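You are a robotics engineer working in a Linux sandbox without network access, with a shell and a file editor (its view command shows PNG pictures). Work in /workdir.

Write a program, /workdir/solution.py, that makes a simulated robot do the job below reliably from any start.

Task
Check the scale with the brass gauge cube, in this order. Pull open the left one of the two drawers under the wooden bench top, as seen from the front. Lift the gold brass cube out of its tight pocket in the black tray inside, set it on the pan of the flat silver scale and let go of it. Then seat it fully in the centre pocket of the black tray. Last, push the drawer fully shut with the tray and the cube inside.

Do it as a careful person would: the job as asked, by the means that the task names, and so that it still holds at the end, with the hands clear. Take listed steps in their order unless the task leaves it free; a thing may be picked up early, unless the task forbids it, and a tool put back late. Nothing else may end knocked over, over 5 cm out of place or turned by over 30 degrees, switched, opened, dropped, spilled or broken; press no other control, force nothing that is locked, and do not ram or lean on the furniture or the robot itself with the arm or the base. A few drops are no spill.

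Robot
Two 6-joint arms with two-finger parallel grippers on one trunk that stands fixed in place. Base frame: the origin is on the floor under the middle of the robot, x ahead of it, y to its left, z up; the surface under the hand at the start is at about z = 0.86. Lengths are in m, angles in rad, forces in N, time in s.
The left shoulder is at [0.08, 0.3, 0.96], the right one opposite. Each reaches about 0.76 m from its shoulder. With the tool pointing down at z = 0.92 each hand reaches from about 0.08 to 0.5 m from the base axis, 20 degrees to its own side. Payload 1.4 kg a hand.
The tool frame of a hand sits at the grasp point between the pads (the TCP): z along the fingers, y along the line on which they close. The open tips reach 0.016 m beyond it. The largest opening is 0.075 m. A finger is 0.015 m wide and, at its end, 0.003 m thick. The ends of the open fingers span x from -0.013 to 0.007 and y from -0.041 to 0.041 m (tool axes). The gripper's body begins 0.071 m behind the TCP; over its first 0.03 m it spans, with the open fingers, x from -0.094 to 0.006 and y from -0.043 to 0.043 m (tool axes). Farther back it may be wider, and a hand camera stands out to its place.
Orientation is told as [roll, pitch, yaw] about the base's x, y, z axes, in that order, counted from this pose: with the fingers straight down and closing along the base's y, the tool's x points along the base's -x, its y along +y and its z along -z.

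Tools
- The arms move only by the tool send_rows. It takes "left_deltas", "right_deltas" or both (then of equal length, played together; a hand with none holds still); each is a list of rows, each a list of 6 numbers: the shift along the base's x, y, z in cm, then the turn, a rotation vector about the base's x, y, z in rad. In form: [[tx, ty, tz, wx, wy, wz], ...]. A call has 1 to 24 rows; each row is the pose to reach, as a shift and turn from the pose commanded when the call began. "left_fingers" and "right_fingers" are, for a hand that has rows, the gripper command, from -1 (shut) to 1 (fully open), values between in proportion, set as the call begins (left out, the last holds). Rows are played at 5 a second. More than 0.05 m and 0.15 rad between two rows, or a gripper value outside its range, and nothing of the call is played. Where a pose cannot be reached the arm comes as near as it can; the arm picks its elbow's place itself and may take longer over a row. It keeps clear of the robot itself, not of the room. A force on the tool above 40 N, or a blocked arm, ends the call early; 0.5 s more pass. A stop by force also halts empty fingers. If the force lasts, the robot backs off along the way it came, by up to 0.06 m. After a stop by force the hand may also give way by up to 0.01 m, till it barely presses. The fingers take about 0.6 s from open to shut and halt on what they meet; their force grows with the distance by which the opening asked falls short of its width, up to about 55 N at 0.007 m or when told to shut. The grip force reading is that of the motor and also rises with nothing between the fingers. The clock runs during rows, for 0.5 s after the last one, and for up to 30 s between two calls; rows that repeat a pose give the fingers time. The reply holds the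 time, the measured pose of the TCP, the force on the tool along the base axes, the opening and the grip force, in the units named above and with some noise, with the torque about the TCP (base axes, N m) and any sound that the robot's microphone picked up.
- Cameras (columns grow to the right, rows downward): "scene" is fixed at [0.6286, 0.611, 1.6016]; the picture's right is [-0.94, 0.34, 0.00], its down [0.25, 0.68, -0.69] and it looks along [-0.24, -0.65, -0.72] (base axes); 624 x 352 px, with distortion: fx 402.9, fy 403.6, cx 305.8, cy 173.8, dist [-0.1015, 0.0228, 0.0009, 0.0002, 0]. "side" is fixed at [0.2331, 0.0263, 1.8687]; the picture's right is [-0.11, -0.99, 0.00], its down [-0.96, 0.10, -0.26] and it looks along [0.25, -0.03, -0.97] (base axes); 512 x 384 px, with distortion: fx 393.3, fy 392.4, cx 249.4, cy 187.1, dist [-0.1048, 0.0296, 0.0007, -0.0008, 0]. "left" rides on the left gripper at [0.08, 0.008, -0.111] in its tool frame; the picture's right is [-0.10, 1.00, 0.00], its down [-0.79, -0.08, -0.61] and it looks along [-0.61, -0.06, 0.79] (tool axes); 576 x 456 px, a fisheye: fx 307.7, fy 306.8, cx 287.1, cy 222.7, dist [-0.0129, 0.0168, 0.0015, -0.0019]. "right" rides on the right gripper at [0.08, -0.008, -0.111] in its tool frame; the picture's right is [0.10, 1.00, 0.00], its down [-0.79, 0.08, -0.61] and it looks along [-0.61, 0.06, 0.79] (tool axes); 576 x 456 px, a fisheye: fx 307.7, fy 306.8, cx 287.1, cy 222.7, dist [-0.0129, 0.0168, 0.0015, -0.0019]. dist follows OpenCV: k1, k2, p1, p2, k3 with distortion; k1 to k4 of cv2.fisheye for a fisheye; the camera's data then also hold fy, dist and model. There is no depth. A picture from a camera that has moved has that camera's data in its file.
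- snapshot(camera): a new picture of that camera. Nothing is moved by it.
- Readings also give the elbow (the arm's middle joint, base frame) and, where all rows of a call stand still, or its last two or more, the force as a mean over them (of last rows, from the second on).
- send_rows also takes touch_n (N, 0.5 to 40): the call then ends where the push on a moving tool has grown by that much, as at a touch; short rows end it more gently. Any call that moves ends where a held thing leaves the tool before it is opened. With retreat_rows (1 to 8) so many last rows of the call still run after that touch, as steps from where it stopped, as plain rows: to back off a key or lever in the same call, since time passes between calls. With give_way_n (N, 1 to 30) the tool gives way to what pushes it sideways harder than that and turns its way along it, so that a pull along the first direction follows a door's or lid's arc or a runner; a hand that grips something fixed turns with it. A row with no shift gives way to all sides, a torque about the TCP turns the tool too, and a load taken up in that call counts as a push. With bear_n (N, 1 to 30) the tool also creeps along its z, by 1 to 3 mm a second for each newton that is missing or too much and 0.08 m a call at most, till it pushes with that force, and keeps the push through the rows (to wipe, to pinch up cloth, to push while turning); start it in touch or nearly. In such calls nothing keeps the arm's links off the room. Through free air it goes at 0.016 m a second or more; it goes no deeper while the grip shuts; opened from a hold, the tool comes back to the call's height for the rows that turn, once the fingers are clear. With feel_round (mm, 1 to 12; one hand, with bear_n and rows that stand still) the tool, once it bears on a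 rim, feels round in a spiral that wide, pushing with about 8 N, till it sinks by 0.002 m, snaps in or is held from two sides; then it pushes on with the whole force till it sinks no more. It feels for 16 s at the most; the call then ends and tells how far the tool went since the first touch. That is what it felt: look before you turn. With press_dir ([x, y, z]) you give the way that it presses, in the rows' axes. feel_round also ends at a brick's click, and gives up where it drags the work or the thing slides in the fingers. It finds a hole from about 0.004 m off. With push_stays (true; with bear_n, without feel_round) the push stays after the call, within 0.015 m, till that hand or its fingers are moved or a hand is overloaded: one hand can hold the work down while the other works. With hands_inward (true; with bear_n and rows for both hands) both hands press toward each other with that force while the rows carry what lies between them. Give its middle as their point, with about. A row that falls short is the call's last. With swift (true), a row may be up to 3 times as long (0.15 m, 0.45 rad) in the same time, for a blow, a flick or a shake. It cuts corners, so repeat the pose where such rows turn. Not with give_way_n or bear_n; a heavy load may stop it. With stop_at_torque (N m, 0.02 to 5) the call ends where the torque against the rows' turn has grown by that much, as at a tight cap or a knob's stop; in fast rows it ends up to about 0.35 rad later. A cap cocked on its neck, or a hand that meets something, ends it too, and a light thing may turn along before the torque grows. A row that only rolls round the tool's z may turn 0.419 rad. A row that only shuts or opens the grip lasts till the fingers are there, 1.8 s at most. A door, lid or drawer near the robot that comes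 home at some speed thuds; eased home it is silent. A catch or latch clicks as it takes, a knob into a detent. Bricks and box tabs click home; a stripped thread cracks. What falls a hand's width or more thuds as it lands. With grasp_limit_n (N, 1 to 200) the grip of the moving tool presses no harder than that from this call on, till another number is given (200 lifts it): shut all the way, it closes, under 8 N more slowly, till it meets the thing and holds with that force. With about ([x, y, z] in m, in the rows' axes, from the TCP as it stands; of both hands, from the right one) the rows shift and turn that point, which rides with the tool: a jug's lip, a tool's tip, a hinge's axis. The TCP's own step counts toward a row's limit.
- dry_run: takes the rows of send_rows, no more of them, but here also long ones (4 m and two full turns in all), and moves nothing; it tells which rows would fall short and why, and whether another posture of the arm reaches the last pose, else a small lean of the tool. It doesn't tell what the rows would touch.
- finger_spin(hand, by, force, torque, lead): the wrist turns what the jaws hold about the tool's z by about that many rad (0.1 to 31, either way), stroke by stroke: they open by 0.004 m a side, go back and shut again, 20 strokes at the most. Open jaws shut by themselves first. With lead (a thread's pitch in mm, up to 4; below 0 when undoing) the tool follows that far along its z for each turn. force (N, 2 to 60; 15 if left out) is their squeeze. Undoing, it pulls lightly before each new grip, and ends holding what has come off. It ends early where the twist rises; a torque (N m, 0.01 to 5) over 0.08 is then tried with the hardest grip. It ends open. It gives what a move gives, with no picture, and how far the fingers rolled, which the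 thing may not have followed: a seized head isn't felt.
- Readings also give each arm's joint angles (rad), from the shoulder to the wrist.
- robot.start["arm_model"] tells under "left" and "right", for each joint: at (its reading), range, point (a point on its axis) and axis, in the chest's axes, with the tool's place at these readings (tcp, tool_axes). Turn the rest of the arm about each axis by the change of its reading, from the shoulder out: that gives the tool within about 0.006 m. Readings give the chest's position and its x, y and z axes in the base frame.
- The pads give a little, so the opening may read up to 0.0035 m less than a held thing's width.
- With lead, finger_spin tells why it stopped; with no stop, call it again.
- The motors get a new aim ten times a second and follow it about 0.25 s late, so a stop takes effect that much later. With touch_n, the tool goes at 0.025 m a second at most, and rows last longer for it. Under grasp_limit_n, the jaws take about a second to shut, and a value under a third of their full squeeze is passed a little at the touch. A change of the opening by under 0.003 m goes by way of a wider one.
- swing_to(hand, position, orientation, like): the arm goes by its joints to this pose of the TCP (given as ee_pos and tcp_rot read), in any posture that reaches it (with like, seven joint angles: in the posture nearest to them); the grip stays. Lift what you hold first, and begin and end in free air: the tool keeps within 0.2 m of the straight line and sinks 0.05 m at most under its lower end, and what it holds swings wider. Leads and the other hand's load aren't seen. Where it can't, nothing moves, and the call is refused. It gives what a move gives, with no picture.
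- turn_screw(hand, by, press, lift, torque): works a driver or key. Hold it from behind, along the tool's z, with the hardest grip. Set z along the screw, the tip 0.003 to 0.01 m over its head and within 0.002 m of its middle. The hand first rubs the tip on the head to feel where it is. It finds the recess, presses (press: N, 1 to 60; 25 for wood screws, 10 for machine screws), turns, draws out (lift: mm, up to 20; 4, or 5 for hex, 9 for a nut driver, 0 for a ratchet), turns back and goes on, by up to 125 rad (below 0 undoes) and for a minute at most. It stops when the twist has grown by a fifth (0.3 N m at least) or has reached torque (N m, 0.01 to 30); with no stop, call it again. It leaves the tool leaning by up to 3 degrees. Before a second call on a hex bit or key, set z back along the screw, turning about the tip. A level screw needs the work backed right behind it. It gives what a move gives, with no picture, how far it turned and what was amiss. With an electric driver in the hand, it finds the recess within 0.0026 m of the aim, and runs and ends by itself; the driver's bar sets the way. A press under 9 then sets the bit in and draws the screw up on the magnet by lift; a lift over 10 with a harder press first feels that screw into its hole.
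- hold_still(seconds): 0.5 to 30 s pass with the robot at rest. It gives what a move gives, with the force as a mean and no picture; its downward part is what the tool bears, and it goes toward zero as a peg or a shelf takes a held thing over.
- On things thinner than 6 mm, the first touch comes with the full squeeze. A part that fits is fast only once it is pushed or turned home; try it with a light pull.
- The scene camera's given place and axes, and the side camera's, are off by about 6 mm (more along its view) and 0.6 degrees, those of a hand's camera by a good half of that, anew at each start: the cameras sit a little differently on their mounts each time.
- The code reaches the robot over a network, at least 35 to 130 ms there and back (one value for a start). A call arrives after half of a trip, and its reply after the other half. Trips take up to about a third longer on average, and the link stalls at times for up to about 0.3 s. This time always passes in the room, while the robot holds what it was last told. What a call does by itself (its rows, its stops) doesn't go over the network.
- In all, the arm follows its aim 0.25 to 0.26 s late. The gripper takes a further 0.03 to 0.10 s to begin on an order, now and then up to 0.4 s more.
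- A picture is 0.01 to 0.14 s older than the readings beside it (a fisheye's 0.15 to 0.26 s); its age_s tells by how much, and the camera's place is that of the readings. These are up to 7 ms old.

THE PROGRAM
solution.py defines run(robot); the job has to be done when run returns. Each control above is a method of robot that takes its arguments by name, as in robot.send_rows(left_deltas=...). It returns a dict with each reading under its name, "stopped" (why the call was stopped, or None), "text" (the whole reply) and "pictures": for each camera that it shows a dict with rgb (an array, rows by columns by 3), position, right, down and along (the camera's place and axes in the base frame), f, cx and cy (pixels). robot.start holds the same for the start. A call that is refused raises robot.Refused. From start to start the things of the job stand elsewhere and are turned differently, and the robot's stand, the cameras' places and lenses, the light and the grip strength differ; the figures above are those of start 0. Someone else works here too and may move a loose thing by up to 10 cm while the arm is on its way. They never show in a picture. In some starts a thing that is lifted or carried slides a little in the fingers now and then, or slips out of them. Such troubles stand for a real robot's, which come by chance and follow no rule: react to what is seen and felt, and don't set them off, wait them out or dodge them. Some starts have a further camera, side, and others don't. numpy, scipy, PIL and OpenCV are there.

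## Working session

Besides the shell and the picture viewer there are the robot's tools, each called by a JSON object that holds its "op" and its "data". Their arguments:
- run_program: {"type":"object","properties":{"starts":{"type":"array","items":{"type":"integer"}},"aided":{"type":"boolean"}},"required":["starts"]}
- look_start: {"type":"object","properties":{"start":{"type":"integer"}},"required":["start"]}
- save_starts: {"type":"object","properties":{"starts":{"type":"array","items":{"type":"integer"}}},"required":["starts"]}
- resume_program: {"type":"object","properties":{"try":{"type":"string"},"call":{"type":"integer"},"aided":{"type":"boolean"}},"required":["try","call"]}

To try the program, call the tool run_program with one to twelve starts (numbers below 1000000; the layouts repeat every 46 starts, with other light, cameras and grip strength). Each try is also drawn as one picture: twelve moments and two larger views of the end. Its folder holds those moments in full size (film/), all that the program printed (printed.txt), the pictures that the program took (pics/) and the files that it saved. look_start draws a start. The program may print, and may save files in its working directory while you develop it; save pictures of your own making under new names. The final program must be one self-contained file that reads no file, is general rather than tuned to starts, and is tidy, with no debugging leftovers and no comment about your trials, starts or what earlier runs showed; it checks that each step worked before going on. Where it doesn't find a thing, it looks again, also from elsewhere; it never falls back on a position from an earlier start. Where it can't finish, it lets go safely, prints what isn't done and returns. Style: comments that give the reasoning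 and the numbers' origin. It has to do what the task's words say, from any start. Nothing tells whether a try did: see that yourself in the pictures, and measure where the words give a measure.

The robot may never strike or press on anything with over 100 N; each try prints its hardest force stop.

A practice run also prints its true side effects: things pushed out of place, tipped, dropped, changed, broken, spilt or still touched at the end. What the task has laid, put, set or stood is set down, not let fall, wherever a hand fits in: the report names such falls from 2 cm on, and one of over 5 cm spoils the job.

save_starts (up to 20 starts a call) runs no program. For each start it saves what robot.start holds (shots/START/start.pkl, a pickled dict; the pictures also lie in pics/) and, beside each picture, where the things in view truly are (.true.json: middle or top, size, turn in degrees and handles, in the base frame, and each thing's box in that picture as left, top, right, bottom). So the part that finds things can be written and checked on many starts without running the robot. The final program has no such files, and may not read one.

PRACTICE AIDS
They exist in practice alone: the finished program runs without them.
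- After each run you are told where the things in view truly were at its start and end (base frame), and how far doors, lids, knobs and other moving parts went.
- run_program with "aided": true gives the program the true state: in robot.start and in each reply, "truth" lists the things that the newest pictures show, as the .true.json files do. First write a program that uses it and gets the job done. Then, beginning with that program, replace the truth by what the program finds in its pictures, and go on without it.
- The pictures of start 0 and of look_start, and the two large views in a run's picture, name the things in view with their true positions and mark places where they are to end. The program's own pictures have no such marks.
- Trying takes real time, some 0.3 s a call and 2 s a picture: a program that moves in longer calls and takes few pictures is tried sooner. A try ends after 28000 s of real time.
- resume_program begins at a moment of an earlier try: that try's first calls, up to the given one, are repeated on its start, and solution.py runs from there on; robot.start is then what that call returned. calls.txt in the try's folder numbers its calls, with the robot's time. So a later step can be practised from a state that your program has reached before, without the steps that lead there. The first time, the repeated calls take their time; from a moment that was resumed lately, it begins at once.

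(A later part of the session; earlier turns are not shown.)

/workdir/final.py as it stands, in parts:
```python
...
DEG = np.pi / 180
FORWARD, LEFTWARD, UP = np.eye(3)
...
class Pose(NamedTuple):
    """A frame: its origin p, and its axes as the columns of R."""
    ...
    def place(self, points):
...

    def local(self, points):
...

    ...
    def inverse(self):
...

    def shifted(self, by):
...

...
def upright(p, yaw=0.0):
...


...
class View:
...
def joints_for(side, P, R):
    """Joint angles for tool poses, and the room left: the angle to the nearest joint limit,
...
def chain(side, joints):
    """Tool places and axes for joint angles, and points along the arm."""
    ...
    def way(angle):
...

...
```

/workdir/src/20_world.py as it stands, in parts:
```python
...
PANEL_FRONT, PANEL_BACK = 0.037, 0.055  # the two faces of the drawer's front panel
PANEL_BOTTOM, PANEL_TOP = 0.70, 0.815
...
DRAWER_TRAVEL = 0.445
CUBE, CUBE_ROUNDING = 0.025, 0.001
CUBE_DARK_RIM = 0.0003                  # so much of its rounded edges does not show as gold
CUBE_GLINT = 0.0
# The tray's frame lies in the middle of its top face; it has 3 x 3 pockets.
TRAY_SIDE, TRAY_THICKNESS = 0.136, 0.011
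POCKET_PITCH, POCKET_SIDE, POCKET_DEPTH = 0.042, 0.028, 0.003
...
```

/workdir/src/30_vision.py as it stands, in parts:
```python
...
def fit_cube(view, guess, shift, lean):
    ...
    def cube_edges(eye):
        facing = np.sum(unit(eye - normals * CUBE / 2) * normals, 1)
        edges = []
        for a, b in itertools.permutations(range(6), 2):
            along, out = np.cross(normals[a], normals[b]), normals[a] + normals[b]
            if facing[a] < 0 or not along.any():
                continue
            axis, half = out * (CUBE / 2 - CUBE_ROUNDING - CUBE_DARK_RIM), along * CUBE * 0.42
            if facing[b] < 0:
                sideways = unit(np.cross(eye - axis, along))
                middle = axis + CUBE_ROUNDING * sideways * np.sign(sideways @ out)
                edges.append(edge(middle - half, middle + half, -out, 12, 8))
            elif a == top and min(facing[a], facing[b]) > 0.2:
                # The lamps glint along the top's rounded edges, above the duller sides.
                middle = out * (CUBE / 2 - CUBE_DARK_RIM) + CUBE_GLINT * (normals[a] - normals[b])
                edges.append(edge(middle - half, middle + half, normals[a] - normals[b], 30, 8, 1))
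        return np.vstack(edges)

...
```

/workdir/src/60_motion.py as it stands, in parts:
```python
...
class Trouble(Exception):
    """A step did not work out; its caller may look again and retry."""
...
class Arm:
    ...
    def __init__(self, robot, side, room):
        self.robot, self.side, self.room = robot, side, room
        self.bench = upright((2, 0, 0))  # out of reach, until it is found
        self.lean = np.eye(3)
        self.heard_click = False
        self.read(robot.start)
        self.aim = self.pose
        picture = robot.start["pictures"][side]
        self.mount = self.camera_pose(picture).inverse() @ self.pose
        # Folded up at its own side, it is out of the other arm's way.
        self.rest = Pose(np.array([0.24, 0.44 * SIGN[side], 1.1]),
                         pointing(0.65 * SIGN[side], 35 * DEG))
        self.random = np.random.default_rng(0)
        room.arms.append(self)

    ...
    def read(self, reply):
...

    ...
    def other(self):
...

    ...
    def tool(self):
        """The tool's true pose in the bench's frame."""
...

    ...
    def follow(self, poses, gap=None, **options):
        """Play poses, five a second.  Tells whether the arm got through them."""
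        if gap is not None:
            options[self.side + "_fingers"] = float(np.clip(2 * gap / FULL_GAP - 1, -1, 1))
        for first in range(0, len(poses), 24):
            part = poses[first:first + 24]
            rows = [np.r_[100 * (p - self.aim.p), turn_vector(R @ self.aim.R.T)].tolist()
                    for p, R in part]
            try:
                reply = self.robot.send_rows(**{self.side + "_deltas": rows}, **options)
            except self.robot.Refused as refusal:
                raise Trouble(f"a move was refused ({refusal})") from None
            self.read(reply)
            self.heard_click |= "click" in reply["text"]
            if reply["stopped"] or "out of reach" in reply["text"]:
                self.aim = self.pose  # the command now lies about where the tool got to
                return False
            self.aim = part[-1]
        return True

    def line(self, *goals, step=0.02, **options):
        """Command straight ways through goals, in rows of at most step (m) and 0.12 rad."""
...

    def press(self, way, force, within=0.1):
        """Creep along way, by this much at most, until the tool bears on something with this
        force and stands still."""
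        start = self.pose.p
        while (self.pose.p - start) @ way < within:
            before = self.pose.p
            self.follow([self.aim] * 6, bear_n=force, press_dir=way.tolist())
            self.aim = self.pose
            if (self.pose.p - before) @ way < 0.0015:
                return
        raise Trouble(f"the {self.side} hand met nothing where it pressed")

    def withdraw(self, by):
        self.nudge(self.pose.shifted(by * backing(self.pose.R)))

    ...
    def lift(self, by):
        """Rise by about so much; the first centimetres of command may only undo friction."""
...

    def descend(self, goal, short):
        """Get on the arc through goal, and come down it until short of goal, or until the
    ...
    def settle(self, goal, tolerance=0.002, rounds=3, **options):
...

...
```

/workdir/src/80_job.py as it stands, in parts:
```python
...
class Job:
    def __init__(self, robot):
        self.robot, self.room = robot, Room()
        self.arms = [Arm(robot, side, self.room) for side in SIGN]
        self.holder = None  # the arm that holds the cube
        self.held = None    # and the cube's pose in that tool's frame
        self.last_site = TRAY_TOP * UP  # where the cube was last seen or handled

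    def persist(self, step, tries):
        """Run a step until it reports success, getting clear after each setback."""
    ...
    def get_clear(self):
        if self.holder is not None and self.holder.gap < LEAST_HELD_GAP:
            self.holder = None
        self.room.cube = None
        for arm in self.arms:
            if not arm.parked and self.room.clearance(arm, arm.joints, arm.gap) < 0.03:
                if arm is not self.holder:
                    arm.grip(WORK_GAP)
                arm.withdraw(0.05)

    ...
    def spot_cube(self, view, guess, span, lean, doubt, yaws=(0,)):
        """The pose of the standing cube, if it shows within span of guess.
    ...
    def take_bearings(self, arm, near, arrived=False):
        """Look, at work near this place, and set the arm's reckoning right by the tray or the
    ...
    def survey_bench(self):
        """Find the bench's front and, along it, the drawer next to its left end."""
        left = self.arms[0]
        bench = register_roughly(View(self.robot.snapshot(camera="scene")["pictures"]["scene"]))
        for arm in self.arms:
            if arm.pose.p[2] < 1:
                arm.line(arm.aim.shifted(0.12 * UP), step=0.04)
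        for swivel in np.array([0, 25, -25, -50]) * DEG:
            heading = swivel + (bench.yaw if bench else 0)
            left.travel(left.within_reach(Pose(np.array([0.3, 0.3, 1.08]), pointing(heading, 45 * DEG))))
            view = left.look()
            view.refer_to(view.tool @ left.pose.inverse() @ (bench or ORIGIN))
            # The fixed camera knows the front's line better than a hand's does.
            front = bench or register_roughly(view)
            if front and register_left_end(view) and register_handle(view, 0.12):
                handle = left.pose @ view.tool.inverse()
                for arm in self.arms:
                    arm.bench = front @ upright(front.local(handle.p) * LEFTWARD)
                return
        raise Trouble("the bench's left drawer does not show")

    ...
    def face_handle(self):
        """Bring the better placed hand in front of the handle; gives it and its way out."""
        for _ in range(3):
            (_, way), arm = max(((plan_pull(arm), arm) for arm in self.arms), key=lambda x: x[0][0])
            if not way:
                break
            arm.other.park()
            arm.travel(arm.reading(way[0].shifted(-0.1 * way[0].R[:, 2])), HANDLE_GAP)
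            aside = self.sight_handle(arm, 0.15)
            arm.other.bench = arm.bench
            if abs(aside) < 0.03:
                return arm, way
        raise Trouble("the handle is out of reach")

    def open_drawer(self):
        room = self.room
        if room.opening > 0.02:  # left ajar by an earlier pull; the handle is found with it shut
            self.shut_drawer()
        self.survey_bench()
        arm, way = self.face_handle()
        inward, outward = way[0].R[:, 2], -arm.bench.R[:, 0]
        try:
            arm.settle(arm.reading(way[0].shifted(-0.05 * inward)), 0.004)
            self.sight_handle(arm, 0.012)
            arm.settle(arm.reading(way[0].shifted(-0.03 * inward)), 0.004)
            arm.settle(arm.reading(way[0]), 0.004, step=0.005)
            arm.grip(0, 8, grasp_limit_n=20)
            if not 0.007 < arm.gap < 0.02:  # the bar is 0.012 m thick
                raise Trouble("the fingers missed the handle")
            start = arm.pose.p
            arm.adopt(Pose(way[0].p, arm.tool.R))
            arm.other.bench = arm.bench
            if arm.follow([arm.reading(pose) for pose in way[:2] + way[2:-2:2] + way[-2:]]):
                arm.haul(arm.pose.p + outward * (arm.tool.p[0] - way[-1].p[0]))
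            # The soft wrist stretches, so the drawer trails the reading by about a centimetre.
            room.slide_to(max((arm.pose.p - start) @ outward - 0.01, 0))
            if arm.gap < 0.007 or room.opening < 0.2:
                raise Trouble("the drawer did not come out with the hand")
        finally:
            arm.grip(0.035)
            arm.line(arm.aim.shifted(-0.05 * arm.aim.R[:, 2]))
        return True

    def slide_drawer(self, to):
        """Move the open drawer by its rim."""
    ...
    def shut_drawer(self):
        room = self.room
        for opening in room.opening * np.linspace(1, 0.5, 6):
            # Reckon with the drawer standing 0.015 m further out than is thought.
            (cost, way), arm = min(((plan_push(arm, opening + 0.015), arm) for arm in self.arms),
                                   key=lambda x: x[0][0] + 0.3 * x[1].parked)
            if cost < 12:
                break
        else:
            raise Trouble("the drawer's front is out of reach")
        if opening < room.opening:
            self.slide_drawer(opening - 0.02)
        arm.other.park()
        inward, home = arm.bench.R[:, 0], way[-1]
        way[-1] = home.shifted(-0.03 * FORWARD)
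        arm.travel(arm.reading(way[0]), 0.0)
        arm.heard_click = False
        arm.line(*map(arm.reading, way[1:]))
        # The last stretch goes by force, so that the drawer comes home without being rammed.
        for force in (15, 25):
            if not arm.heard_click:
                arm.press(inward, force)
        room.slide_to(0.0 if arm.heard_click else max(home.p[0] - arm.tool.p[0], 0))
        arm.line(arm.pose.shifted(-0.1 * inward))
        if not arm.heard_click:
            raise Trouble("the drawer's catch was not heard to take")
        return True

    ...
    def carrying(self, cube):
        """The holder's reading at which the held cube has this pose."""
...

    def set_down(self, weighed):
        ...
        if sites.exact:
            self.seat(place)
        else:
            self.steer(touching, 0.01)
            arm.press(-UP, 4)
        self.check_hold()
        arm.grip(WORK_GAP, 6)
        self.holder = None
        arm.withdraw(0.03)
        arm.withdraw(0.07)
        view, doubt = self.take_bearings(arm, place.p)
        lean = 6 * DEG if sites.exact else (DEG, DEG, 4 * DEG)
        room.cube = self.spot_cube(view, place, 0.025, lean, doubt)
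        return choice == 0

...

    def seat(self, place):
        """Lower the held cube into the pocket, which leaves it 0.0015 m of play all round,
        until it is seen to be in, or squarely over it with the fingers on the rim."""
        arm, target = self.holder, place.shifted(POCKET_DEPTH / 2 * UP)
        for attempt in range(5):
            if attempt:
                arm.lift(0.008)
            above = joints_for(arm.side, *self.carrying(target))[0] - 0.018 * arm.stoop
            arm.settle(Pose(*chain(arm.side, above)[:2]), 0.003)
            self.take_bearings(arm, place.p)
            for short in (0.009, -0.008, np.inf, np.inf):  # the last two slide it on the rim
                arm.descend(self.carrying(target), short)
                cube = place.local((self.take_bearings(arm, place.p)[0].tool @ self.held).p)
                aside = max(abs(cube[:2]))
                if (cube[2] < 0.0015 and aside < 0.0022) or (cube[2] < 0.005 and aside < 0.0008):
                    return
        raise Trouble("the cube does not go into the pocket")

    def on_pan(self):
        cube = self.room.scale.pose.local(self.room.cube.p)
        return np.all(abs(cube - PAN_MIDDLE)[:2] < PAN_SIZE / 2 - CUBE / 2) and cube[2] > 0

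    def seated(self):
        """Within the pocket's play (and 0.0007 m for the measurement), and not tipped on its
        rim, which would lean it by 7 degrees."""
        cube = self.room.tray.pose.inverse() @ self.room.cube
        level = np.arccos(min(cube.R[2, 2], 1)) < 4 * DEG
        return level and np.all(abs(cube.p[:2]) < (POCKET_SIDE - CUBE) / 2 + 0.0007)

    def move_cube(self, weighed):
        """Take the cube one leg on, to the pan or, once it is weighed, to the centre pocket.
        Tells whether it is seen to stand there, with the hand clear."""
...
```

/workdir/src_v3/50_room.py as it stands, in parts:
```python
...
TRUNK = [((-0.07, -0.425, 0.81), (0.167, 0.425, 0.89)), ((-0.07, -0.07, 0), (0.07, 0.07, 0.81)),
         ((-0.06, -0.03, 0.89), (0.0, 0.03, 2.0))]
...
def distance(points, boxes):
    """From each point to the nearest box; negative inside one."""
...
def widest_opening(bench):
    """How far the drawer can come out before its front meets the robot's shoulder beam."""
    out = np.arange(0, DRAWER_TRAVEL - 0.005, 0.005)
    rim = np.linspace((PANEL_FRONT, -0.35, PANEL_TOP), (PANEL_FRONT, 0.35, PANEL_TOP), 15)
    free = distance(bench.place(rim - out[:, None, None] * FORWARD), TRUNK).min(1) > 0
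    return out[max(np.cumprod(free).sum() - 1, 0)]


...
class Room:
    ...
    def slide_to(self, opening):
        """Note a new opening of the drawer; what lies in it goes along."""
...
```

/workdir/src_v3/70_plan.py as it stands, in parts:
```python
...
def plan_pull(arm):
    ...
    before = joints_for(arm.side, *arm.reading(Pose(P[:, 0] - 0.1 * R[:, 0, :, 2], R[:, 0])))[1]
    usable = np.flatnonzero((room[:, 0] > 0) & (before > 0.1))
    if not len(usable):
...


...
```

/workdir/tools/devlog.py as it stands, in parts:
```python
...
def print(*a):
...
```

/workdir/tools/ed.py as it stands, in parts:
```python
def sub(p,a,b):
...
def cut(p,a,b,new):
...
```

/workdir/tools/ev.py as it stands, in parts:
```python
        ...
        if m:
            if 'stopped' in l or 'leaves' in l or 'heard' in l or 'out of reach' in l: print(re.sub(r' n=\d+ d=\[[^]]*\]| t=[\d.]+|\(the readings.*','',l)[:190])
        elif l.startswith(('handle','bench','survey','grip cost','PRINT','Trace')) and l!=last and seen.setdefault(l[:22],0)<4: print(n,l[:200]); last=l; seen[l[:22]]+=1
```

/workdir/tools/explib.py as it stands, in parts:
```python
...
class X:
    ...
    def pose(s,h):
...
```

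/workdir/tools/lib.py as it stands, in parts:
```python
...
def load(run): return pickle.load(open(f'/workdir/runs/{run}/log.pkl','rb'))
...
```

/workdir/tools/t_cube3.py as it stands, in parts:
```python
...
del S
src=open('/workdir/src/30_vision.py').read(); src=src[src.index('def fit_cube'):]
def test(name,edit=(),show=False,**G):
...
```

```bash
cd /workdir && cat > /tmp/e.py <<'EOF'
exec(open('/workdir/tools/ed.py').read())
sub('30_vision.py',' + CUBE_GLINT * (normals[a] - normals[b])','')
sub('20_world.py','CUBE_GLINT = 0.0\n','')
cut('80_job.py','    def seat(self','    def on_pan','''    def seat(self, place):
        """Lower the held cube into the pocket, which leaves it 0.0015 m of play all round,
        until it is seen to be in, or to be held up squarely over it."""
        arm, middle = self.holder, place.shifted(POCKET_DEPTH / 2 * UP)
        for attempt in range(5):
            if attempt:
                arm.lift(0.008)
            above = joints_for(arm.side, *self.carrying(middle))[0] - 0.018 * arm.stoop
            arm.settle(Pose(*chain(arm.side, above)[:2]), 0.003)
            self.take_bearings(arm, place.p)
            target = middle
            for short in (0.009, -0.008, np.inf, np.inf):  # the last two slide it on the rim
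                arm.descend(self.carrying(target), short)
                cube = place.local((self.take_bearings(arm, place.p)[0].tool @ self.held).p)
                aside = abs(cube) * [1, 1, 0]
                # With one edge still on the rim, its middle would be 0.0015 m up.
                self.sunk = cube[2] < 0.0013 and aside.max() < 0.0022
                if self.sunk or (cube[2] < 0.005 and aside.max() < 0.0007):
                    return
                if short < 0 or short > 1:  # what holds it up is at least 0.002 m of offset
                    slide = np.sign(cube) * np.where(aside > 0.0007, np.maximum(aside, 0.002), aside)
                    target = place @ upright(cube - slide)
        raise Trouble("the cube does not go into the pocket")

''')
cut('80_job.py','    def seated(self','    def move_cube','''    def seated(self):
        """Within the pocket's play, and not tipped on its rim, which would lean it by 7 degrees.
        The limits allow for measuring errors, more so if the cube was seen to sink in."""
        cube = self.room.tray.pose.inverse() @ self.room.cube
        lean, error = (4.5 * DEG, 0.0012) if self.sunk else (2.5 * DEG, 0.0005)
        return cube.R[2, 2] > np.cos(lean) and max(abs(cube.p[:2])) < (POCKET_SIDE - CUBE) / 2 + error

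''')
sub('80_job.py','''last seen or handled
''','''last seen or handled
        self.sunk = False   # whether it was seen to sink into the pocket while held
''')
sub('80_job.py','''        arm.withdraw(0.03)
        arm.withdraw(0.07)
        view, doubt = self.take_bearings(arm, place.p)
        lean = 6 * DEG if sites.exact else (DEG, DEG, 4 * DEG)
        room.cube = self.spot_cube(view, place, 0.025, lean, doubt)
''','''        arm.withdraw(0.025)
        arm.withdraw(0.015 if sites.exact else 0.075)  # from near by, a lean shows best
        view, doubt = self.take_bearings(arm, place.p)
        lean = 6 * DEG if sites.exact else (DEG, DEG, 4 * DEG)
        room.cube = self.spot_cube(view, place, 0.025, lean, doubt)
        if sites.exact:
            arm.withdraw(0.06)
''')
# the last stretch of shutting ends at the click
sub('60_motion.py','''        force and stands still."""
        start = self.pose.p
        while (self.pose.p - start) @ way < within:
            before = self.pose.p
            self.follow([self.aim] * 6, bear_n=force, press_dir=way.tolist())
            self.aim = self.pose
            if (self.pose.p - before) @ way < 0.0015:
                return
''','''        force and stands still, or a catch clicks."""
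        start, self.heard_click = self.pose.p, False
        while (self.pose.p - start) @ way < within:
            before = self.pose.p
            self.follow([self.aim] * 6, bear_n=force, press_dir=way.tolist())
            self.aim = self.pose
            if (self.pose.p - before) @ way < 0.0015 or self.heard_click:
                return
''')
EOF
python3 /tmp/e.py; python3 tools/ev.py 014_start3 014_start2 014_start15 | cut -c1-220; grep -n "shut_drawer" runs/014_start{0,7,28}/log.txt | cut -c1-230
```

```text
== 014_start3
4 bench err [12. -72. 0.] yaw 0.0 lean [0. 0. 0.]
7 handle err [-0. 18. 3.] yaw 0.0 lean [3.9 0.3 0.7]
10 handle err [28. -28. -38.] yaw 0.0 lean [-5. -3.8 1.1]
15 handle err [49. 32. 2.] yaw 0.0 lean [3.8 -9.2 0.8]
15 PRINT Setback: the handle is out of reach.
21 bench err [14. -14. 0.] yaw 0.0 lean [-5. -3.8 1.1]
25 handle err [22. -8. -30.] yaw 0.0 lean [-4.3 -6. 1.6]
27 handle err [29. -10. -33.] yaw 0.0 lean [-4.9 -4.2 2.2]
35 PRINT Done: open the left drawer.
37 survey opening 0.324 true 0.3222 tray (([-151.5 -81.2]) -2) scale None ['err [6. -10. -27.] yaw 0.0 lean [-3.1 -5.8 1.3]']
40 survey opening 0.324 true 0.3222 tray (([-151.5 -81.2]) -2) scale [379.3 -17. ] ['err [32. -10. -60.] yaw 0.0 lean [4.4 -4.7 0. ]']
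40 grip cost 56612.6 right heading 88 tilt 44 opening 0.324
40 grip cost 56611.1 right heading 88 tilt 44 opening 0.435
40 grip cost 56614.4 right heading 88 tilt 44 opening 0.274
40 grip cost 57730.4 right heading 88 tilt 44 opening 0.224
40 grip cost 56612.6 right heading 88 tilt 44 opening 0.324
40 PRINT Setback: no grip on the cube is within reach.
42 survey opening 0.324 true 0.3222 tray (([-151.5 -81.2]) -2) scale [379.3 -17. ] ['err [32. -10. -60.] yaw 0.0 lean [4.4 -4.7 0. ]']
42 grip cost 56670.9 right heading 89 tilt 28 opening 0.324
42 grip cost 56668.7 right heading 89 tilt 28 opening 0.435
42 grip cost 56672.8 left heading -91 tilt 28 opening 0.274
42 grip cost 57790.3 right heading 89 tilt 28 opening 0.224
42 grip cost 56670.9 right heading 89 tilt 28 opening 0.324
42 PRINT Setback: no grip on the cube is within reach.
44 survey opening 0.324 true 0.3222 tray (([-151.5 -81.2]) -2) scale [379.3 -17. ] ['err [32. -10. -60.] yaw 0.0 lean [4.4 -4.7 0. ]']
44 grip cost 56676.5 right heading 89 tilt 28 opening 0.324
44 grip cost 56671.0 left heading -91 tilt -4 opening 0.435
44 grip cost 56678.4 left heading -91 tilt 28 opening 0.274
44 grip cost 57795.9 right heading 89 tilt 28 opening 0.224
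44 grip cost 56676.5 right heading 89 tilt 28 opening 0.324
44 PRINT Setback: no grip on the cube is within reach.
46 grip cost 56672.6 right heading 89 tilt 28 opening 0.324
46 grip cost 56670.4 right heading 89 tilt 28 opening 0.435
46 grip cost 56674.5 left heading -91 tilt 28 opening 0.274
46 grip cost 57792.0 right heading 89 tilt 28 opening 0.224
46 grip cost 56672.6 right heading 89 tilt 28 opening 0.324
46 PRINT Setback: no grip on the cube is within reach.
48 grip cost 56671.2 right heading 89 tilt 28 opening 0.324
48 grip cost 56669.1 right heading 89 tilt 28 opening 0.435
48 grip cost 56673.2 left heading -91 tilt 28 opening 0.274
48 grip cost 57790.6 right heading 89 tilt 28 opening 0.224
48 grip cost 56671.2 right heading 89 tilt 28 opening 0.324
50 grip cost 56677.3 right heading 88 tilt 32 opening 0.324
50 grip cost 56675.3 right heading 88 tilt 32 opening 0.435
50 grip cost 56679.5 left heading -92 tilt 32 opening 0.274
50 grip cost 57795.9 right heading 88 tilt 32 opening 0.224
50 grip cost 56677.3 right heading 88 tilt 32 opening 0.324
52 grip cost 57679.7 right heading 90 tilt 32 opening 0.324
52 grip cost 57677.7 right heading 90 tilt 32 opening 0.435
52 grip cost 57681.8 left heading -90 tilt 32 opening 0.274
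52 grip cost 58798.2 right heading 90 tilt 32 opening 0.224
52 grip cost 57679.7 right heading 90 tilt 32 opening 0.324
54 grip cost 57682.7 right heading 88 tilt 36 opening 0.324
54 grip cost 57680.7 right heading 88 tilt 36 opening 0.435
54 grip cost 57684.9 left heading -92 tilt 36 opening 0.274
54 grip cost 58799.8 left heading -92 tilt 36 opening 0.224
54 grip cost 57682.7 right heading 88 tilt 36 opening 0.324
56 grip cost 56672.6 right heading 88 tilt 28 opening 0.324
56 grip cost 56670.4 right heading 88 tilt 28 opening 0.435
56 grip cost 56674.5 left heading -92 tilt 28 opening 0.274
56 grip cost 57792.0 right heading 88 tilt 28 opening 0.224
56 grip cost 56672.6 right heading 88 tilt 28 opening 0.324
58 grip cost 56675.8 right heading 88 tilt 32 opening 0.324
58 grip cost 56673.8 right heading 88 tilt 32 opening 0.435
58 grip cost 56678.0 left heading -92 tilt 32 opening 0.274
58 grip cost 57794.3 right heading 88 tilt 32 opening 0.224
58 grip cost 56675.8 right heading 88 tilt 32 opening 0.324
60 grip cost 56670.8 right heading 89 tilt 28 opening 0.324
60 grip cost 56668.6 right heading 89 tilt 28 opening 0.435
60 grip cost 56672.7 left heading -91 tilt 28 opening 0.274
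60 grip cost 57790.2 right heading 89 tilt 28 opening 0.224
60 grip cost 56670.8 right heading 89 tilt 28 opening 0.324
62 grip cost 56672.4 right heading 89 tilt 28 opening 0.324
62 grip cost 56670.2 right heading 89 tilt 28 opening 0.435
62 grip cost 56674.3 left heading -91 tilt 28 opening 0.274
62 grip cost 57791.8 right heading 89 tilt 28 opening 0.224
62 grip cost 56672.4 right heading 89 tilt 28 opening 0.324
62 PRINT Not done since no grip on the cube is within reach: set the cube on the scale; seat the cube in the centre pocket; shut the drawer.
== 014_start2
3 bench err [14. 4. 0.] yaw 0.0 lean [0. 0. 0.]
6 handle err [-4. 13. -2.] yaw 0.0 lean [1. -0.6 1.1]
9 handle err [-3. 15. -4.] yaw 0.0 lean [1.7 -0. 0.8]
17 PRINT Done: open the left drawer.
19 survey opening 0.326 true 0.3256 tray (([-26.3 -148.9]) 0) scale None ['err [-5. 0. 3.] yaw 0.0 lean [1.3 0.3 0.3]']
21 survey opening 0.326 true 0.3256 tray (([-26.3 -148.9]) 0) scale [125.4 -186.5] ['err [-11. 0. 1.] yaw 0.0 lean [1. 0.3 0.8]']
21 grip cost 34.6 right heading -0 tilt 40 opening 0.326
21 grip cost 10.7 right heading -0 tilt 32 opening 0.350
21 grip cost 2266.9 right heading -0 tilt 56 opening 0.276
21 grip cost 2325.3 right heading -90 tilt 0 opening 0.226
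31 survey opening 0.339 true 0.342 tray (([-42.5 -147.3]) 0) scale [125.4 -186.5] ['err [-1. 0. 3.] yaw 0.0 lean [1. -0. 0.8]']
31 grip cost 12.9 right heading 1 tilt 36 opening 0.339
64 PRINT Done: set the cube on the scale.
64 grip cost 11.7 right heading 60 tilt 52 opening 0.339
127 grip cost 16.5 right heading -1 tilt 52 opening 0.339
173 grip cost 17.0 right heading -0 tilt 52 opening 0.339
323 survey opening 0.348 true 0.3416 tray (([-25.7 -143.8]) 0) scale [125.4 -186.5] ['err [-6. -9. 2.] yaw 0.0 lean [0.5 1.6 -1.6]']
323 grip cost 93.3 right heading 8 tilt 56 opening 0.348
323 grip cost 70.2 right heading 8 tilt 56 opening 0.350
323 grip cost 2341.7 right heading -82 tilt 0 opening 0.298
323 grip cost 2694.4 right heading 98 tilt 12 opening 0.248
323 grip cost 93.3 right heading 8 tilt 56 opening 0.348
#365 r hover<steer<seat p=[0.5205 -0.2654 0.7559] F=[2.4 0.9 -1.0] gap=0.0246/35.7 stopped in row 9 (right hand): the force on the tool passed its limit at 40 N 
#366 r hover<steer<seat p=[0.5186 -0.2656 0.7503] F=[3.2 0.6 -3.7] gap=0.0246/35.4 stopped in row 5 (right hand): the force on the tool passed its limit at 40 N 
#367 r hover<steer<seat p=[0.5129 -0.2704 0.7453] F=[-0.6 2.6 -0.2] gap=0.0246/36.3 stopped in row 6 (right hand): the force on the tool passed its limit at 40 N 
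#368 r hover<steer<seat p=[0.5114 -0.2742 0.7447] F=[-0.1 2.8 -0.9] gap=0.0246/35.4 stopped in row 6 (right hand): the force on the tool passed its limit at 40 N 
#370 r hover<steer<seat p=[0.5052 -0.2809 0.7446] F=[-1.2 1.8 0.5] gap=0.0246/35.8 stopped in row 10 (right hand): the force on the tool passed its limit at 40 N 
#371 r hover<steer<seat p=[0.5028 -0.2846 0.7441] F=[2.3 3.2 -1.3] gap=0.0246/35.6 stopped in row 5 (right hand): the force on the tool passed its limit at 40 N 
#372 r hover<steer<seat p=[0.5033 -0.2868 0.7434] F=[7.4 0.5 -1.9] gap=0.0246/35.8 stopped in row 6 (right hand): the force on the tool passed its limit at 40 N 
#373 r hover<steer<seat p=[0.4957 -0.2977 0.7427] F=[0.7 3.7 -3.2] gap=0.0246/35.1 stopped in row 6 (right hand): the force on the tool passed its limit at 40 N 
#382 r hover<steer<seat p=[0.5037 -0.2925 0.7454] F=[-2.9 3.4 0.2] gap=0.0246/36.2 stopped in row 14 (right hand): the force on the tool passed its limit at 48 N 
#383 r hover<steer<seat p=[0.5049 -0.296 0.743] F=[-2.7 0.3 2.5] gap=0.0246/35.4 stopped in row 6 (right hand): the force on the tool passed its limit at 40 N 
#384 r hover<steer<seat p=[0.5067 -0.2996 0.7422] F=[-0.9 2.7 0.1] gap=0.0246/36.0 stopped in row 6 (right hand): the force on the tool passed its limit at 40 N 
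#385 r hover<steer<seat p=[0.5115 -0.2982 0.7413] F=[2.3 3.8 -3.2] gap=0.0246/35.8 stopped in row 6 (right hand): the force on the tool passed its limit at 40 N 
#387 r hover<steer<seat p=[0.5349 -0.2593 0.7458] F=[-5.5 2.6 2.2] gap=0.0246/36.5 stopped in row 12 (right hand): the arm was blocked (hand on something outside); the commanded pose is now 
#388 r hover<steer<seat p=[0.5306 -0.2679 0.7441] F=[-0.1 2.5 -1.5] gap=0.0246/36.0 stopped in row 7 (right hand): the force on the tool passed its limit at 41 N 
#389 r hover<steer<seat p=[0.5287 -0.2721 0.7401] F=[2.8 2.8 -1.9] gap=0.0246/35.7 stopped in row 6 (right hand): the force on the tool passed its limit at 40 N 
#390 r hover<steer<seat p=[0.5278 -0.2754 0.7402] F=[0.8 2.5 -0.2] gap=0.0246/35.4 stopped in row 6 (right hand): the force on the tool passed its limit at 40 N 
397 grip cost 1153.5 right heading -2 tilt 56 opening 0.348
397 grip cost 1123.4 right heading -2 tilt 56 opening 0.350
397 grip cost 2363.8 right heading 178 tilt -8 opening 0.298
397 grip cost 2402.7 right heading -92 tilt -8 opening 0.248
397 grip cost 1153.5 right heading -2 tilt 56 opening 0.348
397 PRINT Setback: no grip on the cube is within reach.
401 survey opening 0.338 true 0.342 tray (([-50.9 -63.7]) 3) scale [125.4 -186.5] ['err [-4. 9. 2.] yaw 0.0 lean [2. -0.5 1.7]']
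401 grip cost 1117.5 right heading -6 tilt 56 opening 0.338
401 grip cost 1108.9 right heading -6 tilt 52 opening 0.350
401 grip cost 2383.7 right heading 174 tilt -8 opening 0.288
401 grip cost 2399.2 right heading -96 tilt -8 opening 0.238
401 grip cost 1117.5 right heading -6 tilt 56 opening 0.338
401 PRINT Setback: no grip on the cube is within reach.
403 survey opening 0.338 true 0.342 tray (([-51.4 -63.3]) 3) scale [125.4 -186.5] ['err [-4. 5. 1.] yaw 0.0 lean [1.6 0.2 0.7]']
403 grip cost 1122.6 right heading -7 tilt 56 opening 0.338
403 grip cost 1112.0 right heading -7 tilt 52 opening 0.350
403 grip cost 2333.3 right heading 173 tilt -8 opening 0.288
403 grip cost 2459.1 right heading -97 tilt -8 opening 0.238
403 grip cost 1122.6 right heading -7 tilt 56 opening 0.338
403 PRINT Setback: no grip on the cube is within reach.
405 survey opening 0.34 true 0.342 tray (([-51.1 -65.7]) 4) scale [125.4 -186.5] ['err [-2. -1. 2.] yaw 0.0 lean [1.2 0.4 0.2]']
405 grip cost 1129.4 right heading -7 tilt 56 opening 0.340
405 grip cost 1111.1 right heading -7 tilt 52 opening 0.350
405 grip cost 2337.1 right heading 173 tilt -4 opening 0.290
405 grip cost 2453.9 right heading 173 tilt -8 opening 0.240
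405 grip cost 1129.4 right heading -7 tilt 56 opening 0.340
405 PRINT Setback: no grip on the cube is within reach.
407 survey opening 0.346 true 0.342 tray (([-51.4 -66.9]) 4) scale [125.4 -186.5] ['err [-2. -13. -2.] yaw 0.0 lean [0.4 1.5 -1.3]']
407 grip cost 1125.5 right heading -4 tilt 56 opening 0.346
407 grip cost 1109.4 right heading -4 tilt 56 opening 0.350
407 grip cost 2350.8 right heading 176 tilt -8 opening 0.296
407 grip cost 2534.3 right heading 176 tilt -8 opening 0.246
407 grip cost 1125.5 right heading -4 tilt 56 opening 0.346
409 survey opening 0.338 true 0.342 tray (([-51.  -64.4]) 4) scale [125.4 -186.5] ['err [-2. 3. 1.] yaw 0.0 lean [1.7 0.4 0.7]']
409 grip cost 1140.7 right heading -8 tilt 56 opening 0.338
409 grip cost 1111.1 right heading -8 tilt 52 opening 0.350
409 grip cost 2324.6 right heading 172 tilt -8 opening 0.288
409 grip cost 2466.6 right heading 172 tilt -8 opening 0.238
409 grip cost 1140.7 right heading -8 tilt 56 opening 0.338
411 survey opening 0.34 true 0.342 tray (([-50.7 -68.2]) 4) scale [125.4 -186.5] ['err [-2. -7. -1.] yaw 0.0 lean [1.1 1.1 -0.3]']
411 grip cost 1133.9 right heading -6 tilt 56 opening 0.340
411 grip cost 1108.2 right heading -6 tilt 52 opening 0.350
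411 grip cost 2324.9 right heading 174 tilt -4 opening 0.290
411 grip cost 2436.1 right heading 174 tilt -8 opening 0.240
411 grip cost 1133.9 right heading -6 tilt 56 opening 0.340
413 survey opening 0.338 true 0.342 tray (([-51.1 -63. ]) 3) scale [125.4 -186.5] ['err [-6. 7. 1.] yaw 0.0 lean [2.2 0. 1.2]']
413 grip cost 1130.6 right heading -7 tilt 56 opening 0.338
413 grip cost 1109.8 right heading -7 tilt 52 opening 0.350
413 grip cost 2364.8 right heading 173 tilt -8 opening 0.288
413 grip cost 2422.4 right heading -97 tilt -8 opening 0.238
413 grip cost 1130.6 right heading -7 tilt 56 opening 0.338
415 survey opening 0.342 true 0.342 tray (([-52.2 -66.4]) 4) scale [125.4 -186.5] ['err [-2. -5. -0.] yaw 0.0 lean [1. 0.6 -0.3]']
415 grip cost 1117.3 right heading -6 tilt 56 opening 0.342
415 grip cost 1111.5 right heading -6 tilt 52 opening 0.350
415 grip cost 2323.8 right heading 174 tilt -4 opening 0.292
415 grip cost 2435.6 right heading 174 tilt -8 opening 0.242
415 grip cost 1117.3 right heading -6 tilt 56 opening 0.342
417 survey opening 0.336 true 0.342 tray (([-49.7 -63.5]) 3) scale [125.4 -186.5] ['err [-4. 5. -1.] yaw 0.0 lean [2.1 0.3 1.2]']
417 grip cost 1138.7 right heading -6 tilt 56 opening 0.336
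417 grip cost 1108.6 right heading -6 tilt 52 opening 0.350
417 grip cost 2368.6 right heading 174 tilt -8 opening 0.286
417 grip cost 2421.1 right heading -96 tilt -8 opening 0.236
417 grip cost 1138.7 right heading -6 tilt 56 opening 0.336
419 survey opening 0.34 true 0.342 tray (([-49.8 -67.4]) 4) scale [125.4 -186.5] ['err [-0. -5. -1.] yaw 0.0 lean [1.2 0.8 0.2]']
419 grip cost 1142.8 right heading -7 tilt 56 opening 0.340
419 grip cost 1110.0 right heading -7 tilt 52 opening 0.350
419 grip cost 2324.4 right heading 173 tilt -8 opening 0.290
419 grip cost 2451.5 right heading 173 tilt -8 opening 0.240
419 grip cost 1142.8 right heading -7 tilt 56 opening 0.340
421 grip cost 1113.5 right heading -6 tilt 56 opening 0.338
421 grip cost 1107.7 right heading -6 tilt 52 opening 0.350
421 grip cost 2381.8 right heading 174 tilt -8 opening 0.288
421 grip cost 2402.8 right heading -96 tilt -8 opening 0.238
421 grip cost 1113.5 right heading -6 tilt 56 opening 0.338
421 PRINT Not done since no grip on the cube is within reach: seat the cube in the centre pocket; shut the drawer.
== 014_start15
3 bench err [-4. -16. 0.] yaw 0.5 lean [0. 0. 0.]
3 PRINT Setback: the handle is out of reach.
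6 bench err [-4. -13. 0.] yaw 0.5 lean [0. 0. 0.]
6 PRINT Setback: the handle is out of reach.
9 bench err [-4. -13. 0.] yaw 0.5 lean [0. 0. 0.]
9 PRINT Setback: the handle is out of reach.
12 bench err [-4. -13. 0.] yaw 0.5 lean [0. 0. 0.]
12 PRINT Setback: the handle is out of reach.
12 PRINT Not done since the handle is out of reach: open the left drawer; set the cube on the scale; seat the cube in the centre pocket; shut the drawer.
runs/014_start0/log.txt:290:#221 t=306.3 r travel<park<shut_drawer n=15 d=[-240.3 -430.3  269.2] p=[0.2409, -0.4399, 1.113] F=[1.3, 0.9, 4.4] gap=0.0457/0.1  
runs/014_start0/log.txt:291:#222 t=310.1 l travel<shut_drawer n=11 d=[  69.5 -257.9 -238. ] p=[0.3132, 0.1832, 0.8642] F=[0.4, -0.7, 2.4] gap=0.0359/0.1  
runs/014_start0/log.txt:292:#223 t=315.6 l shut_drawer n=24 d=[ 274.6 -265.2  -78.3] p=[0.5748, -0.0836, 0.7775] F=[-10.5, 6.8, 5.6] gap=0.0/0.0  
runs/014_start0/log.txt:293:#224 t=316.8 l shut_drawer n=3 d=[ 35.4 -34.2  -2.6] p=[0.6116, -0.1198, 0.7762] F=[-10.0, 6.9, 6.7] gap=0.0/0.0  
runs/014_start0/log.txt:294:#225 t=318.6 l press<shut_drawer n=6 d=[0. 0. 0.] p=[0.6342, -0.1355, 0.787] F=[-24.8, 19.7, 11.8] gap=0.0/0.1  ['heard: click']
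runs/014_start0/log.txt:295:#226 t=319.6 l press<shut_drawer n=6 d=[0. 0. 0.] p=[0.6295, -0.1369, 0.7807] F=[5.9, -3.8, -4.2] gap=0.0/0.2 stopped in row 3 (left hand): the force on the tool passed its limit at 40 N (the readings a
runs/014_start0/log.txt:296:#227 t=321.2 l shut_drawer n=5 d=[-71.9  69.5   0. ] p=[0.5601, -0.0657, 0.7733] F=[5.5, -3.9, -6.3] gap=0.0/0.0  
runs/014_start7/log.txt:390:#294 t=400.8 l travel<shut_drawer n=15 d=[-292.8  358.5   43.6] p=[0.2459, 0.5501, 0.8735] F=[2.9, 4.9, -0.7] gap=0.0/24.7  
runs/014_start7/log.txt:391:#295 t=406.3 l shut_drawer n=24 d=[377.5   0.  -78.3] p=[0.6134, 0.545, 0.7869] F=[-11.4, -5.8, 4.7] gap=0.0/23.8  
runs/014_start7/log.txt:392:#296 t=407.6 l shut_drawer n=3 d=[48.3  0.  -2.6] p=[0.6637, 0.5459, 0.784] F=[-8.7, -4.7, 3.9] gap=0.0/24.5  
runs/014_start7/log.txt:393:#297 t=409.4 l press<shut_drawer n=6 d=[0. 0. 0.] p=[0.6935, 0.5469, 0.7875] F=[-9.7, -4.7, 5.0] gap=0.0/24.1  ['heard: click']
runs/014_start7/log.txt:394:#298 t=411.3 l press<shut_drawer n=6 d=[0. 0. 0.] p=[0.7038, 0.5514, 0.7861] F=[-25.8, -7.7, 8.5] gap=0.0/23.8  
runs/014_start7/log.txt:395:#299 t=412.4 l press<shut_drawer n=6 d=[0. 0. 0.] p=[0.7015, 0.5467, 0.7864] F=[1.6, -0.4, -1.0] gap=0.0/0.1 stopped in row 3 (left hand): the force on the tool passed its limit at 40 N (the readings ar
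runs/014_start7/log.txt:396:#300 t=414.1 l shut_drawer n=5 d=[-100.    0.    0.] p=[0.6032, 0.5493, 0.7761] F=[6.2, 3.5, -6.5] gap=0.0/0.1  
runs/014_start28/log.txt:196:#135 t=219.2 r travel<shut_drawer n=24 d=[-140.    45.2   43.8] p=[0.2895, -0.3245, 0.8696] F=[3.2, -0.9, -1.9] gap=0.0/16.3  
runs/014_start28/log.txt:197:#136 t=220.2 r travel<shut_drawer n=2 d=[-37.2  -0.2 -17.5] p=[0.2527, -0.3244, 0.852] F=[1.1, -2.3, 0.1] gap=0.0/16.5  
runs/014_start28/log.txt:198:#137 t=225.6 r shut_drawer n=24 d=[324.8  -0.  -78.5] p=[0.5623, -0.3203, 0.7601] F=[-5.6, 0.1, 4.9] gap=0.0/16.8  
runs/014_start28/log.txt:199:#138 t=226.8 r shut_drawer n=3 d=[37.1  0.  -3.3] p=[0.6036, -0.3205, 0.7578] F=[-6.4, 0.2, 4.6] gap=0.0/16.9  
runs/014_start28/log.txt:200:#139 t=228.6 r press<shut_drawer n=6 d=[0. 0. 0.] p=[0.6294, -0.3197, 0.7577] F=[-7.5, -0.1, 3.2] gap=0.0/16.9  
runs/014_start28/log.txt:201:#140 t=230.4 r press<shut_drawer n=6 d=[0. 0. 0.] p=[0.6546, -0.3235, 0.7689] F=[-21.4, -1.7, 8.5] gap=0.0/17.3  ['heard: click']
runs/014_start28/log.txt:202:#141 t=232.2 r press<shut_drawer n=6 d=[0. 0. 0.] p=[0.6547, -0.3236, 0.7688] F=[-22.1, -1.2, 9.6] gap=0.0/16.6  
runs/014_start28/log.txt:203:#142 t=233.8 r shut_drawer n=5 d=[-100.    0.    0.] p=[0.5683, -0.3211, 0.7621] F=[2.1, 1.0, -3.7] gap=0.0/16.7  
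```

```bash
cd /workdir && cat > /tmp/e.py <<'EOF'
exec(open('/workdir/tools/ed.py').read())
# pressing tells of a click; the drawer gets a last light push
cut('60_motion.py','    def press(self','    def withdraw','''    def press(self, way, force, within=0.1):
        """Creep along way, by this much at most, until a catch clicks, or the tool stands still
        and bears on something with this much more force than before."""
        start, clicks = self.pose.p, self.clicks
        while (self.pose.p - start) @ way < within:
            before = self.pose.p
            self.follow([self.aim] * 6, bear_n=force, press_dir=way.tolist())
            self.aim = self.pose
            if (self.pose.p - before) @ way < 0.0015 or self.clicks > clicks:
                return
        raise Trouble(f"the {self.side} hand met nothing where it pressed")

''')
sub('60_motion.py','self.heard_click = False\n        self.read','self.clicks = 0\n        self.read')
sub('60_motion.py','self.heard_click |= "click"','self.clicks += "click"')
cut('80_job.py','        arm.heard_click = False\n        arm.line(*map','        return True\n\n    # ----- The cube','''        arm.clicks = 0
        arm.line(*map(arm.reading, way[1:]))
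        # The last stretch goes by force, so that the drawer comes home without being rammed.
        for _ in range(2):
            if not arm.clicks:
                arm.press(inward, 12)
        arm.press(inward, 3)  # the catch takes a few millimetres before the end
        room.slide_to(0.0 if arm.clicks else max(home.p[0] - arm.tool.p[0], 0))
        arm.line(arm.pose.shifted(-0.1 * inward))
        if not arm.clicks:
            raise Trouble("the drawer's catch was not heard to take")
''')
# the other arm only learns where along the front the drawer is
sub('80_job.py','''            arm.other.bench = arm.bench
            if abs(aside)''','''            other = arm.other.bench  # that arm has errors of its own, but needs the handle's place
            arm.other.bench = other @ upright(other.local(arm.bench.p) * LEFTWARD)
            if abs(aside)''')
sub('80_job.py','''            arm.other.bench = arm.bench
''','')
sub('80_job.py','''gives it and its way out."""
        for _ in range(3):''','''gives it and its way out."""
        for _ in range(4):''')
sub('80_job.py','''                handle = left.pose @ view.tool.inverse()
                for arm in self.arms:
                    arm.bench = front @ upright(front.local(handle.p) * LEFTWARD)
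''','''                for arm in self.arms:
                    arm.bench = front @ upright((front.local(left.pose.p) - view.tool.p) * LEFTWARD)
''')
sub('70_plan.py','usable = np.flatnonzero((room[:, 0] > 0) & (before > 0.1))','''# The pads reach 0.016 m beyond the TCP, so a grip 0.007 m short still holds.
    usable = np.flatnonzero((room[:, 0] > -0.14) & (before > 0.1))''')
sub('50_room.py','''    out = np.arange(0, DRAWER_TRAVEL - 0.005, 0.005)
    rim = np.linspace((PANEL_FRONT, -0.35, PANEL_TOP), (PANEL_FRONT, 0.35, PANEL_TOP), 15)
    free = distance(bench.place(rim - out[:, None, None] * FORWARD), TRUNK).min(1) > 0
''','''    out = np.arange(0, DRAWER_TRAVEL - 0.005, 0.005)
    rim = np.linspace((PANEL_FRONT, -0.335, PANEL_TOP), (PANEL_FRONT, 0.335, PANEL_TOP), 15)
    free = bench.place(rim - out[:, None, None] * FORWARD)[..., 0].min(1) > 0.16
''')
s=open('/workdir/tools/ev.py').read().replace("seen.setdefault(l[:22],0)<4: print(n,l[:200]); last=l; seen[l[:22]]+=1","seen.setdefault(l[:9],0)<9: print(n,l[:160]); last=l; seen[l[:9]]+=1").replace("if 'stopped' in l or 'leaves' in l or 'heard' in l or 'out of reach' in l: print(","if ('stopped' in l or 'leaves' in l or 'thud' in l or 'out of reach' in l) and seen.setdefault('s',0)<6: seen['s']+=1; print(")
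open('/workdir/tools/ev.py','w').write(s)
EOF
python3 /tmp/e.py; cat > /tmp/a.py <<'EOF'
exec(open('/workdir/tools/lib.py').read())
LAY=[(-45,.643,-.171),(-45,.643,-.1),(-45,.643,-.03),(-45,.679,.006),(-45,.714,-.1),(-45,.714,-.03),(-45,.714,.041),(-45,.75,.006),(0,.626,-.116),(0,.626,-.016),(0,.626,.084),(0,.626,.184),(0,.676,.034),(0,.676,.334)]
for yaw,x,y in LAY:
    B=upright((x,y,0),yaw*DEG); w=widest_opening(B)
    print(yaw,x,y,round(w,3),B.place([[PANEL_FRONT-w,-.335,0],[PANEL_FRONT-w,.335,0]])[:,:2].round(3).tolist())
B=upright((.643,-.171,0),-45*DEG); print(B.place([PANEL_FRONT-.38,-.335,0]),B.place([PANEL_FRONT-.38,-.35,0]))
EOF
python3 /tmp/a.py; grep -h "drawer slides" -o runs/*/printed.txt | head -1; python3 - <<'EOF'
import json,glob
d=json.load(open(glob.glob('/workdir/shots/2/pics/*scene*.true.json')[0]))
d=d if isinstance(d,list) else d.get('things',d)
print([x for x in d if 'left insp' in x['name']])
EOF
```

```text
-45 0.643 -0.171 0.385 [[0.16, -0.162], [0.634, 0.312]]
-45 0.643 -0.1 0.385 [[0.16, -0.091], [0.634, 0.383]]
-45 0.643 -0.03 0.385 [[0.16, -0.021], [0.634, 0.453]]
-45 0.679 0.006 0.435 [[0.161, 0.051], [0.634, 0.524]]
-45 0.714 -0.1 0.435 [[0.196, -0.055], [0.669, 0.418]]
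-45 0.714 -0.03 0.435 [[0.196, 0.015], [0.669, 0.488]]
-45 0.714 0.041 0.435 [[0.196, 0.086], [0.669, 0.559]]
-45 0.75 0.006 0.435 [[0.232, 0.051], [0.705, 0.524]]
0 0.626 -0.116 0.435 [[0.228, -0.451], [0.228, 0.219]]
0 0.626 -0.016 0.435 [[0.228, -0.351], [0.228, 0.319]]
0 0.626 0.084 0.435 [[0.228, -0.251], [0.228, 0.419]]
0 0.626 0.184 0.435 [[0.228, -0.151], [0.228, 0.519]]
0 0.676 0.034 0.435 [[0.278, -0.301], [0.278, 0.369]]
0 0.676 0.334 0.435 [[0.278, -0.001], [0.278, 0.669]]
[ 0.1636 -0.1653  0.    ] [ 0.153  -0.1759  0.    ]
[{'name': 'left inspection bench drawer', 'centre': [0.78, -0.308, 0.737], 'handles': [[0.643, -0.171, 0.758]], 'moves': 'slides', 'axis': [-0.71, 0.71, 0.0], 'now': 0.0, 'shut_open': [0.0, 0.445], 'box': [129, 181, 250, 333]}]
```

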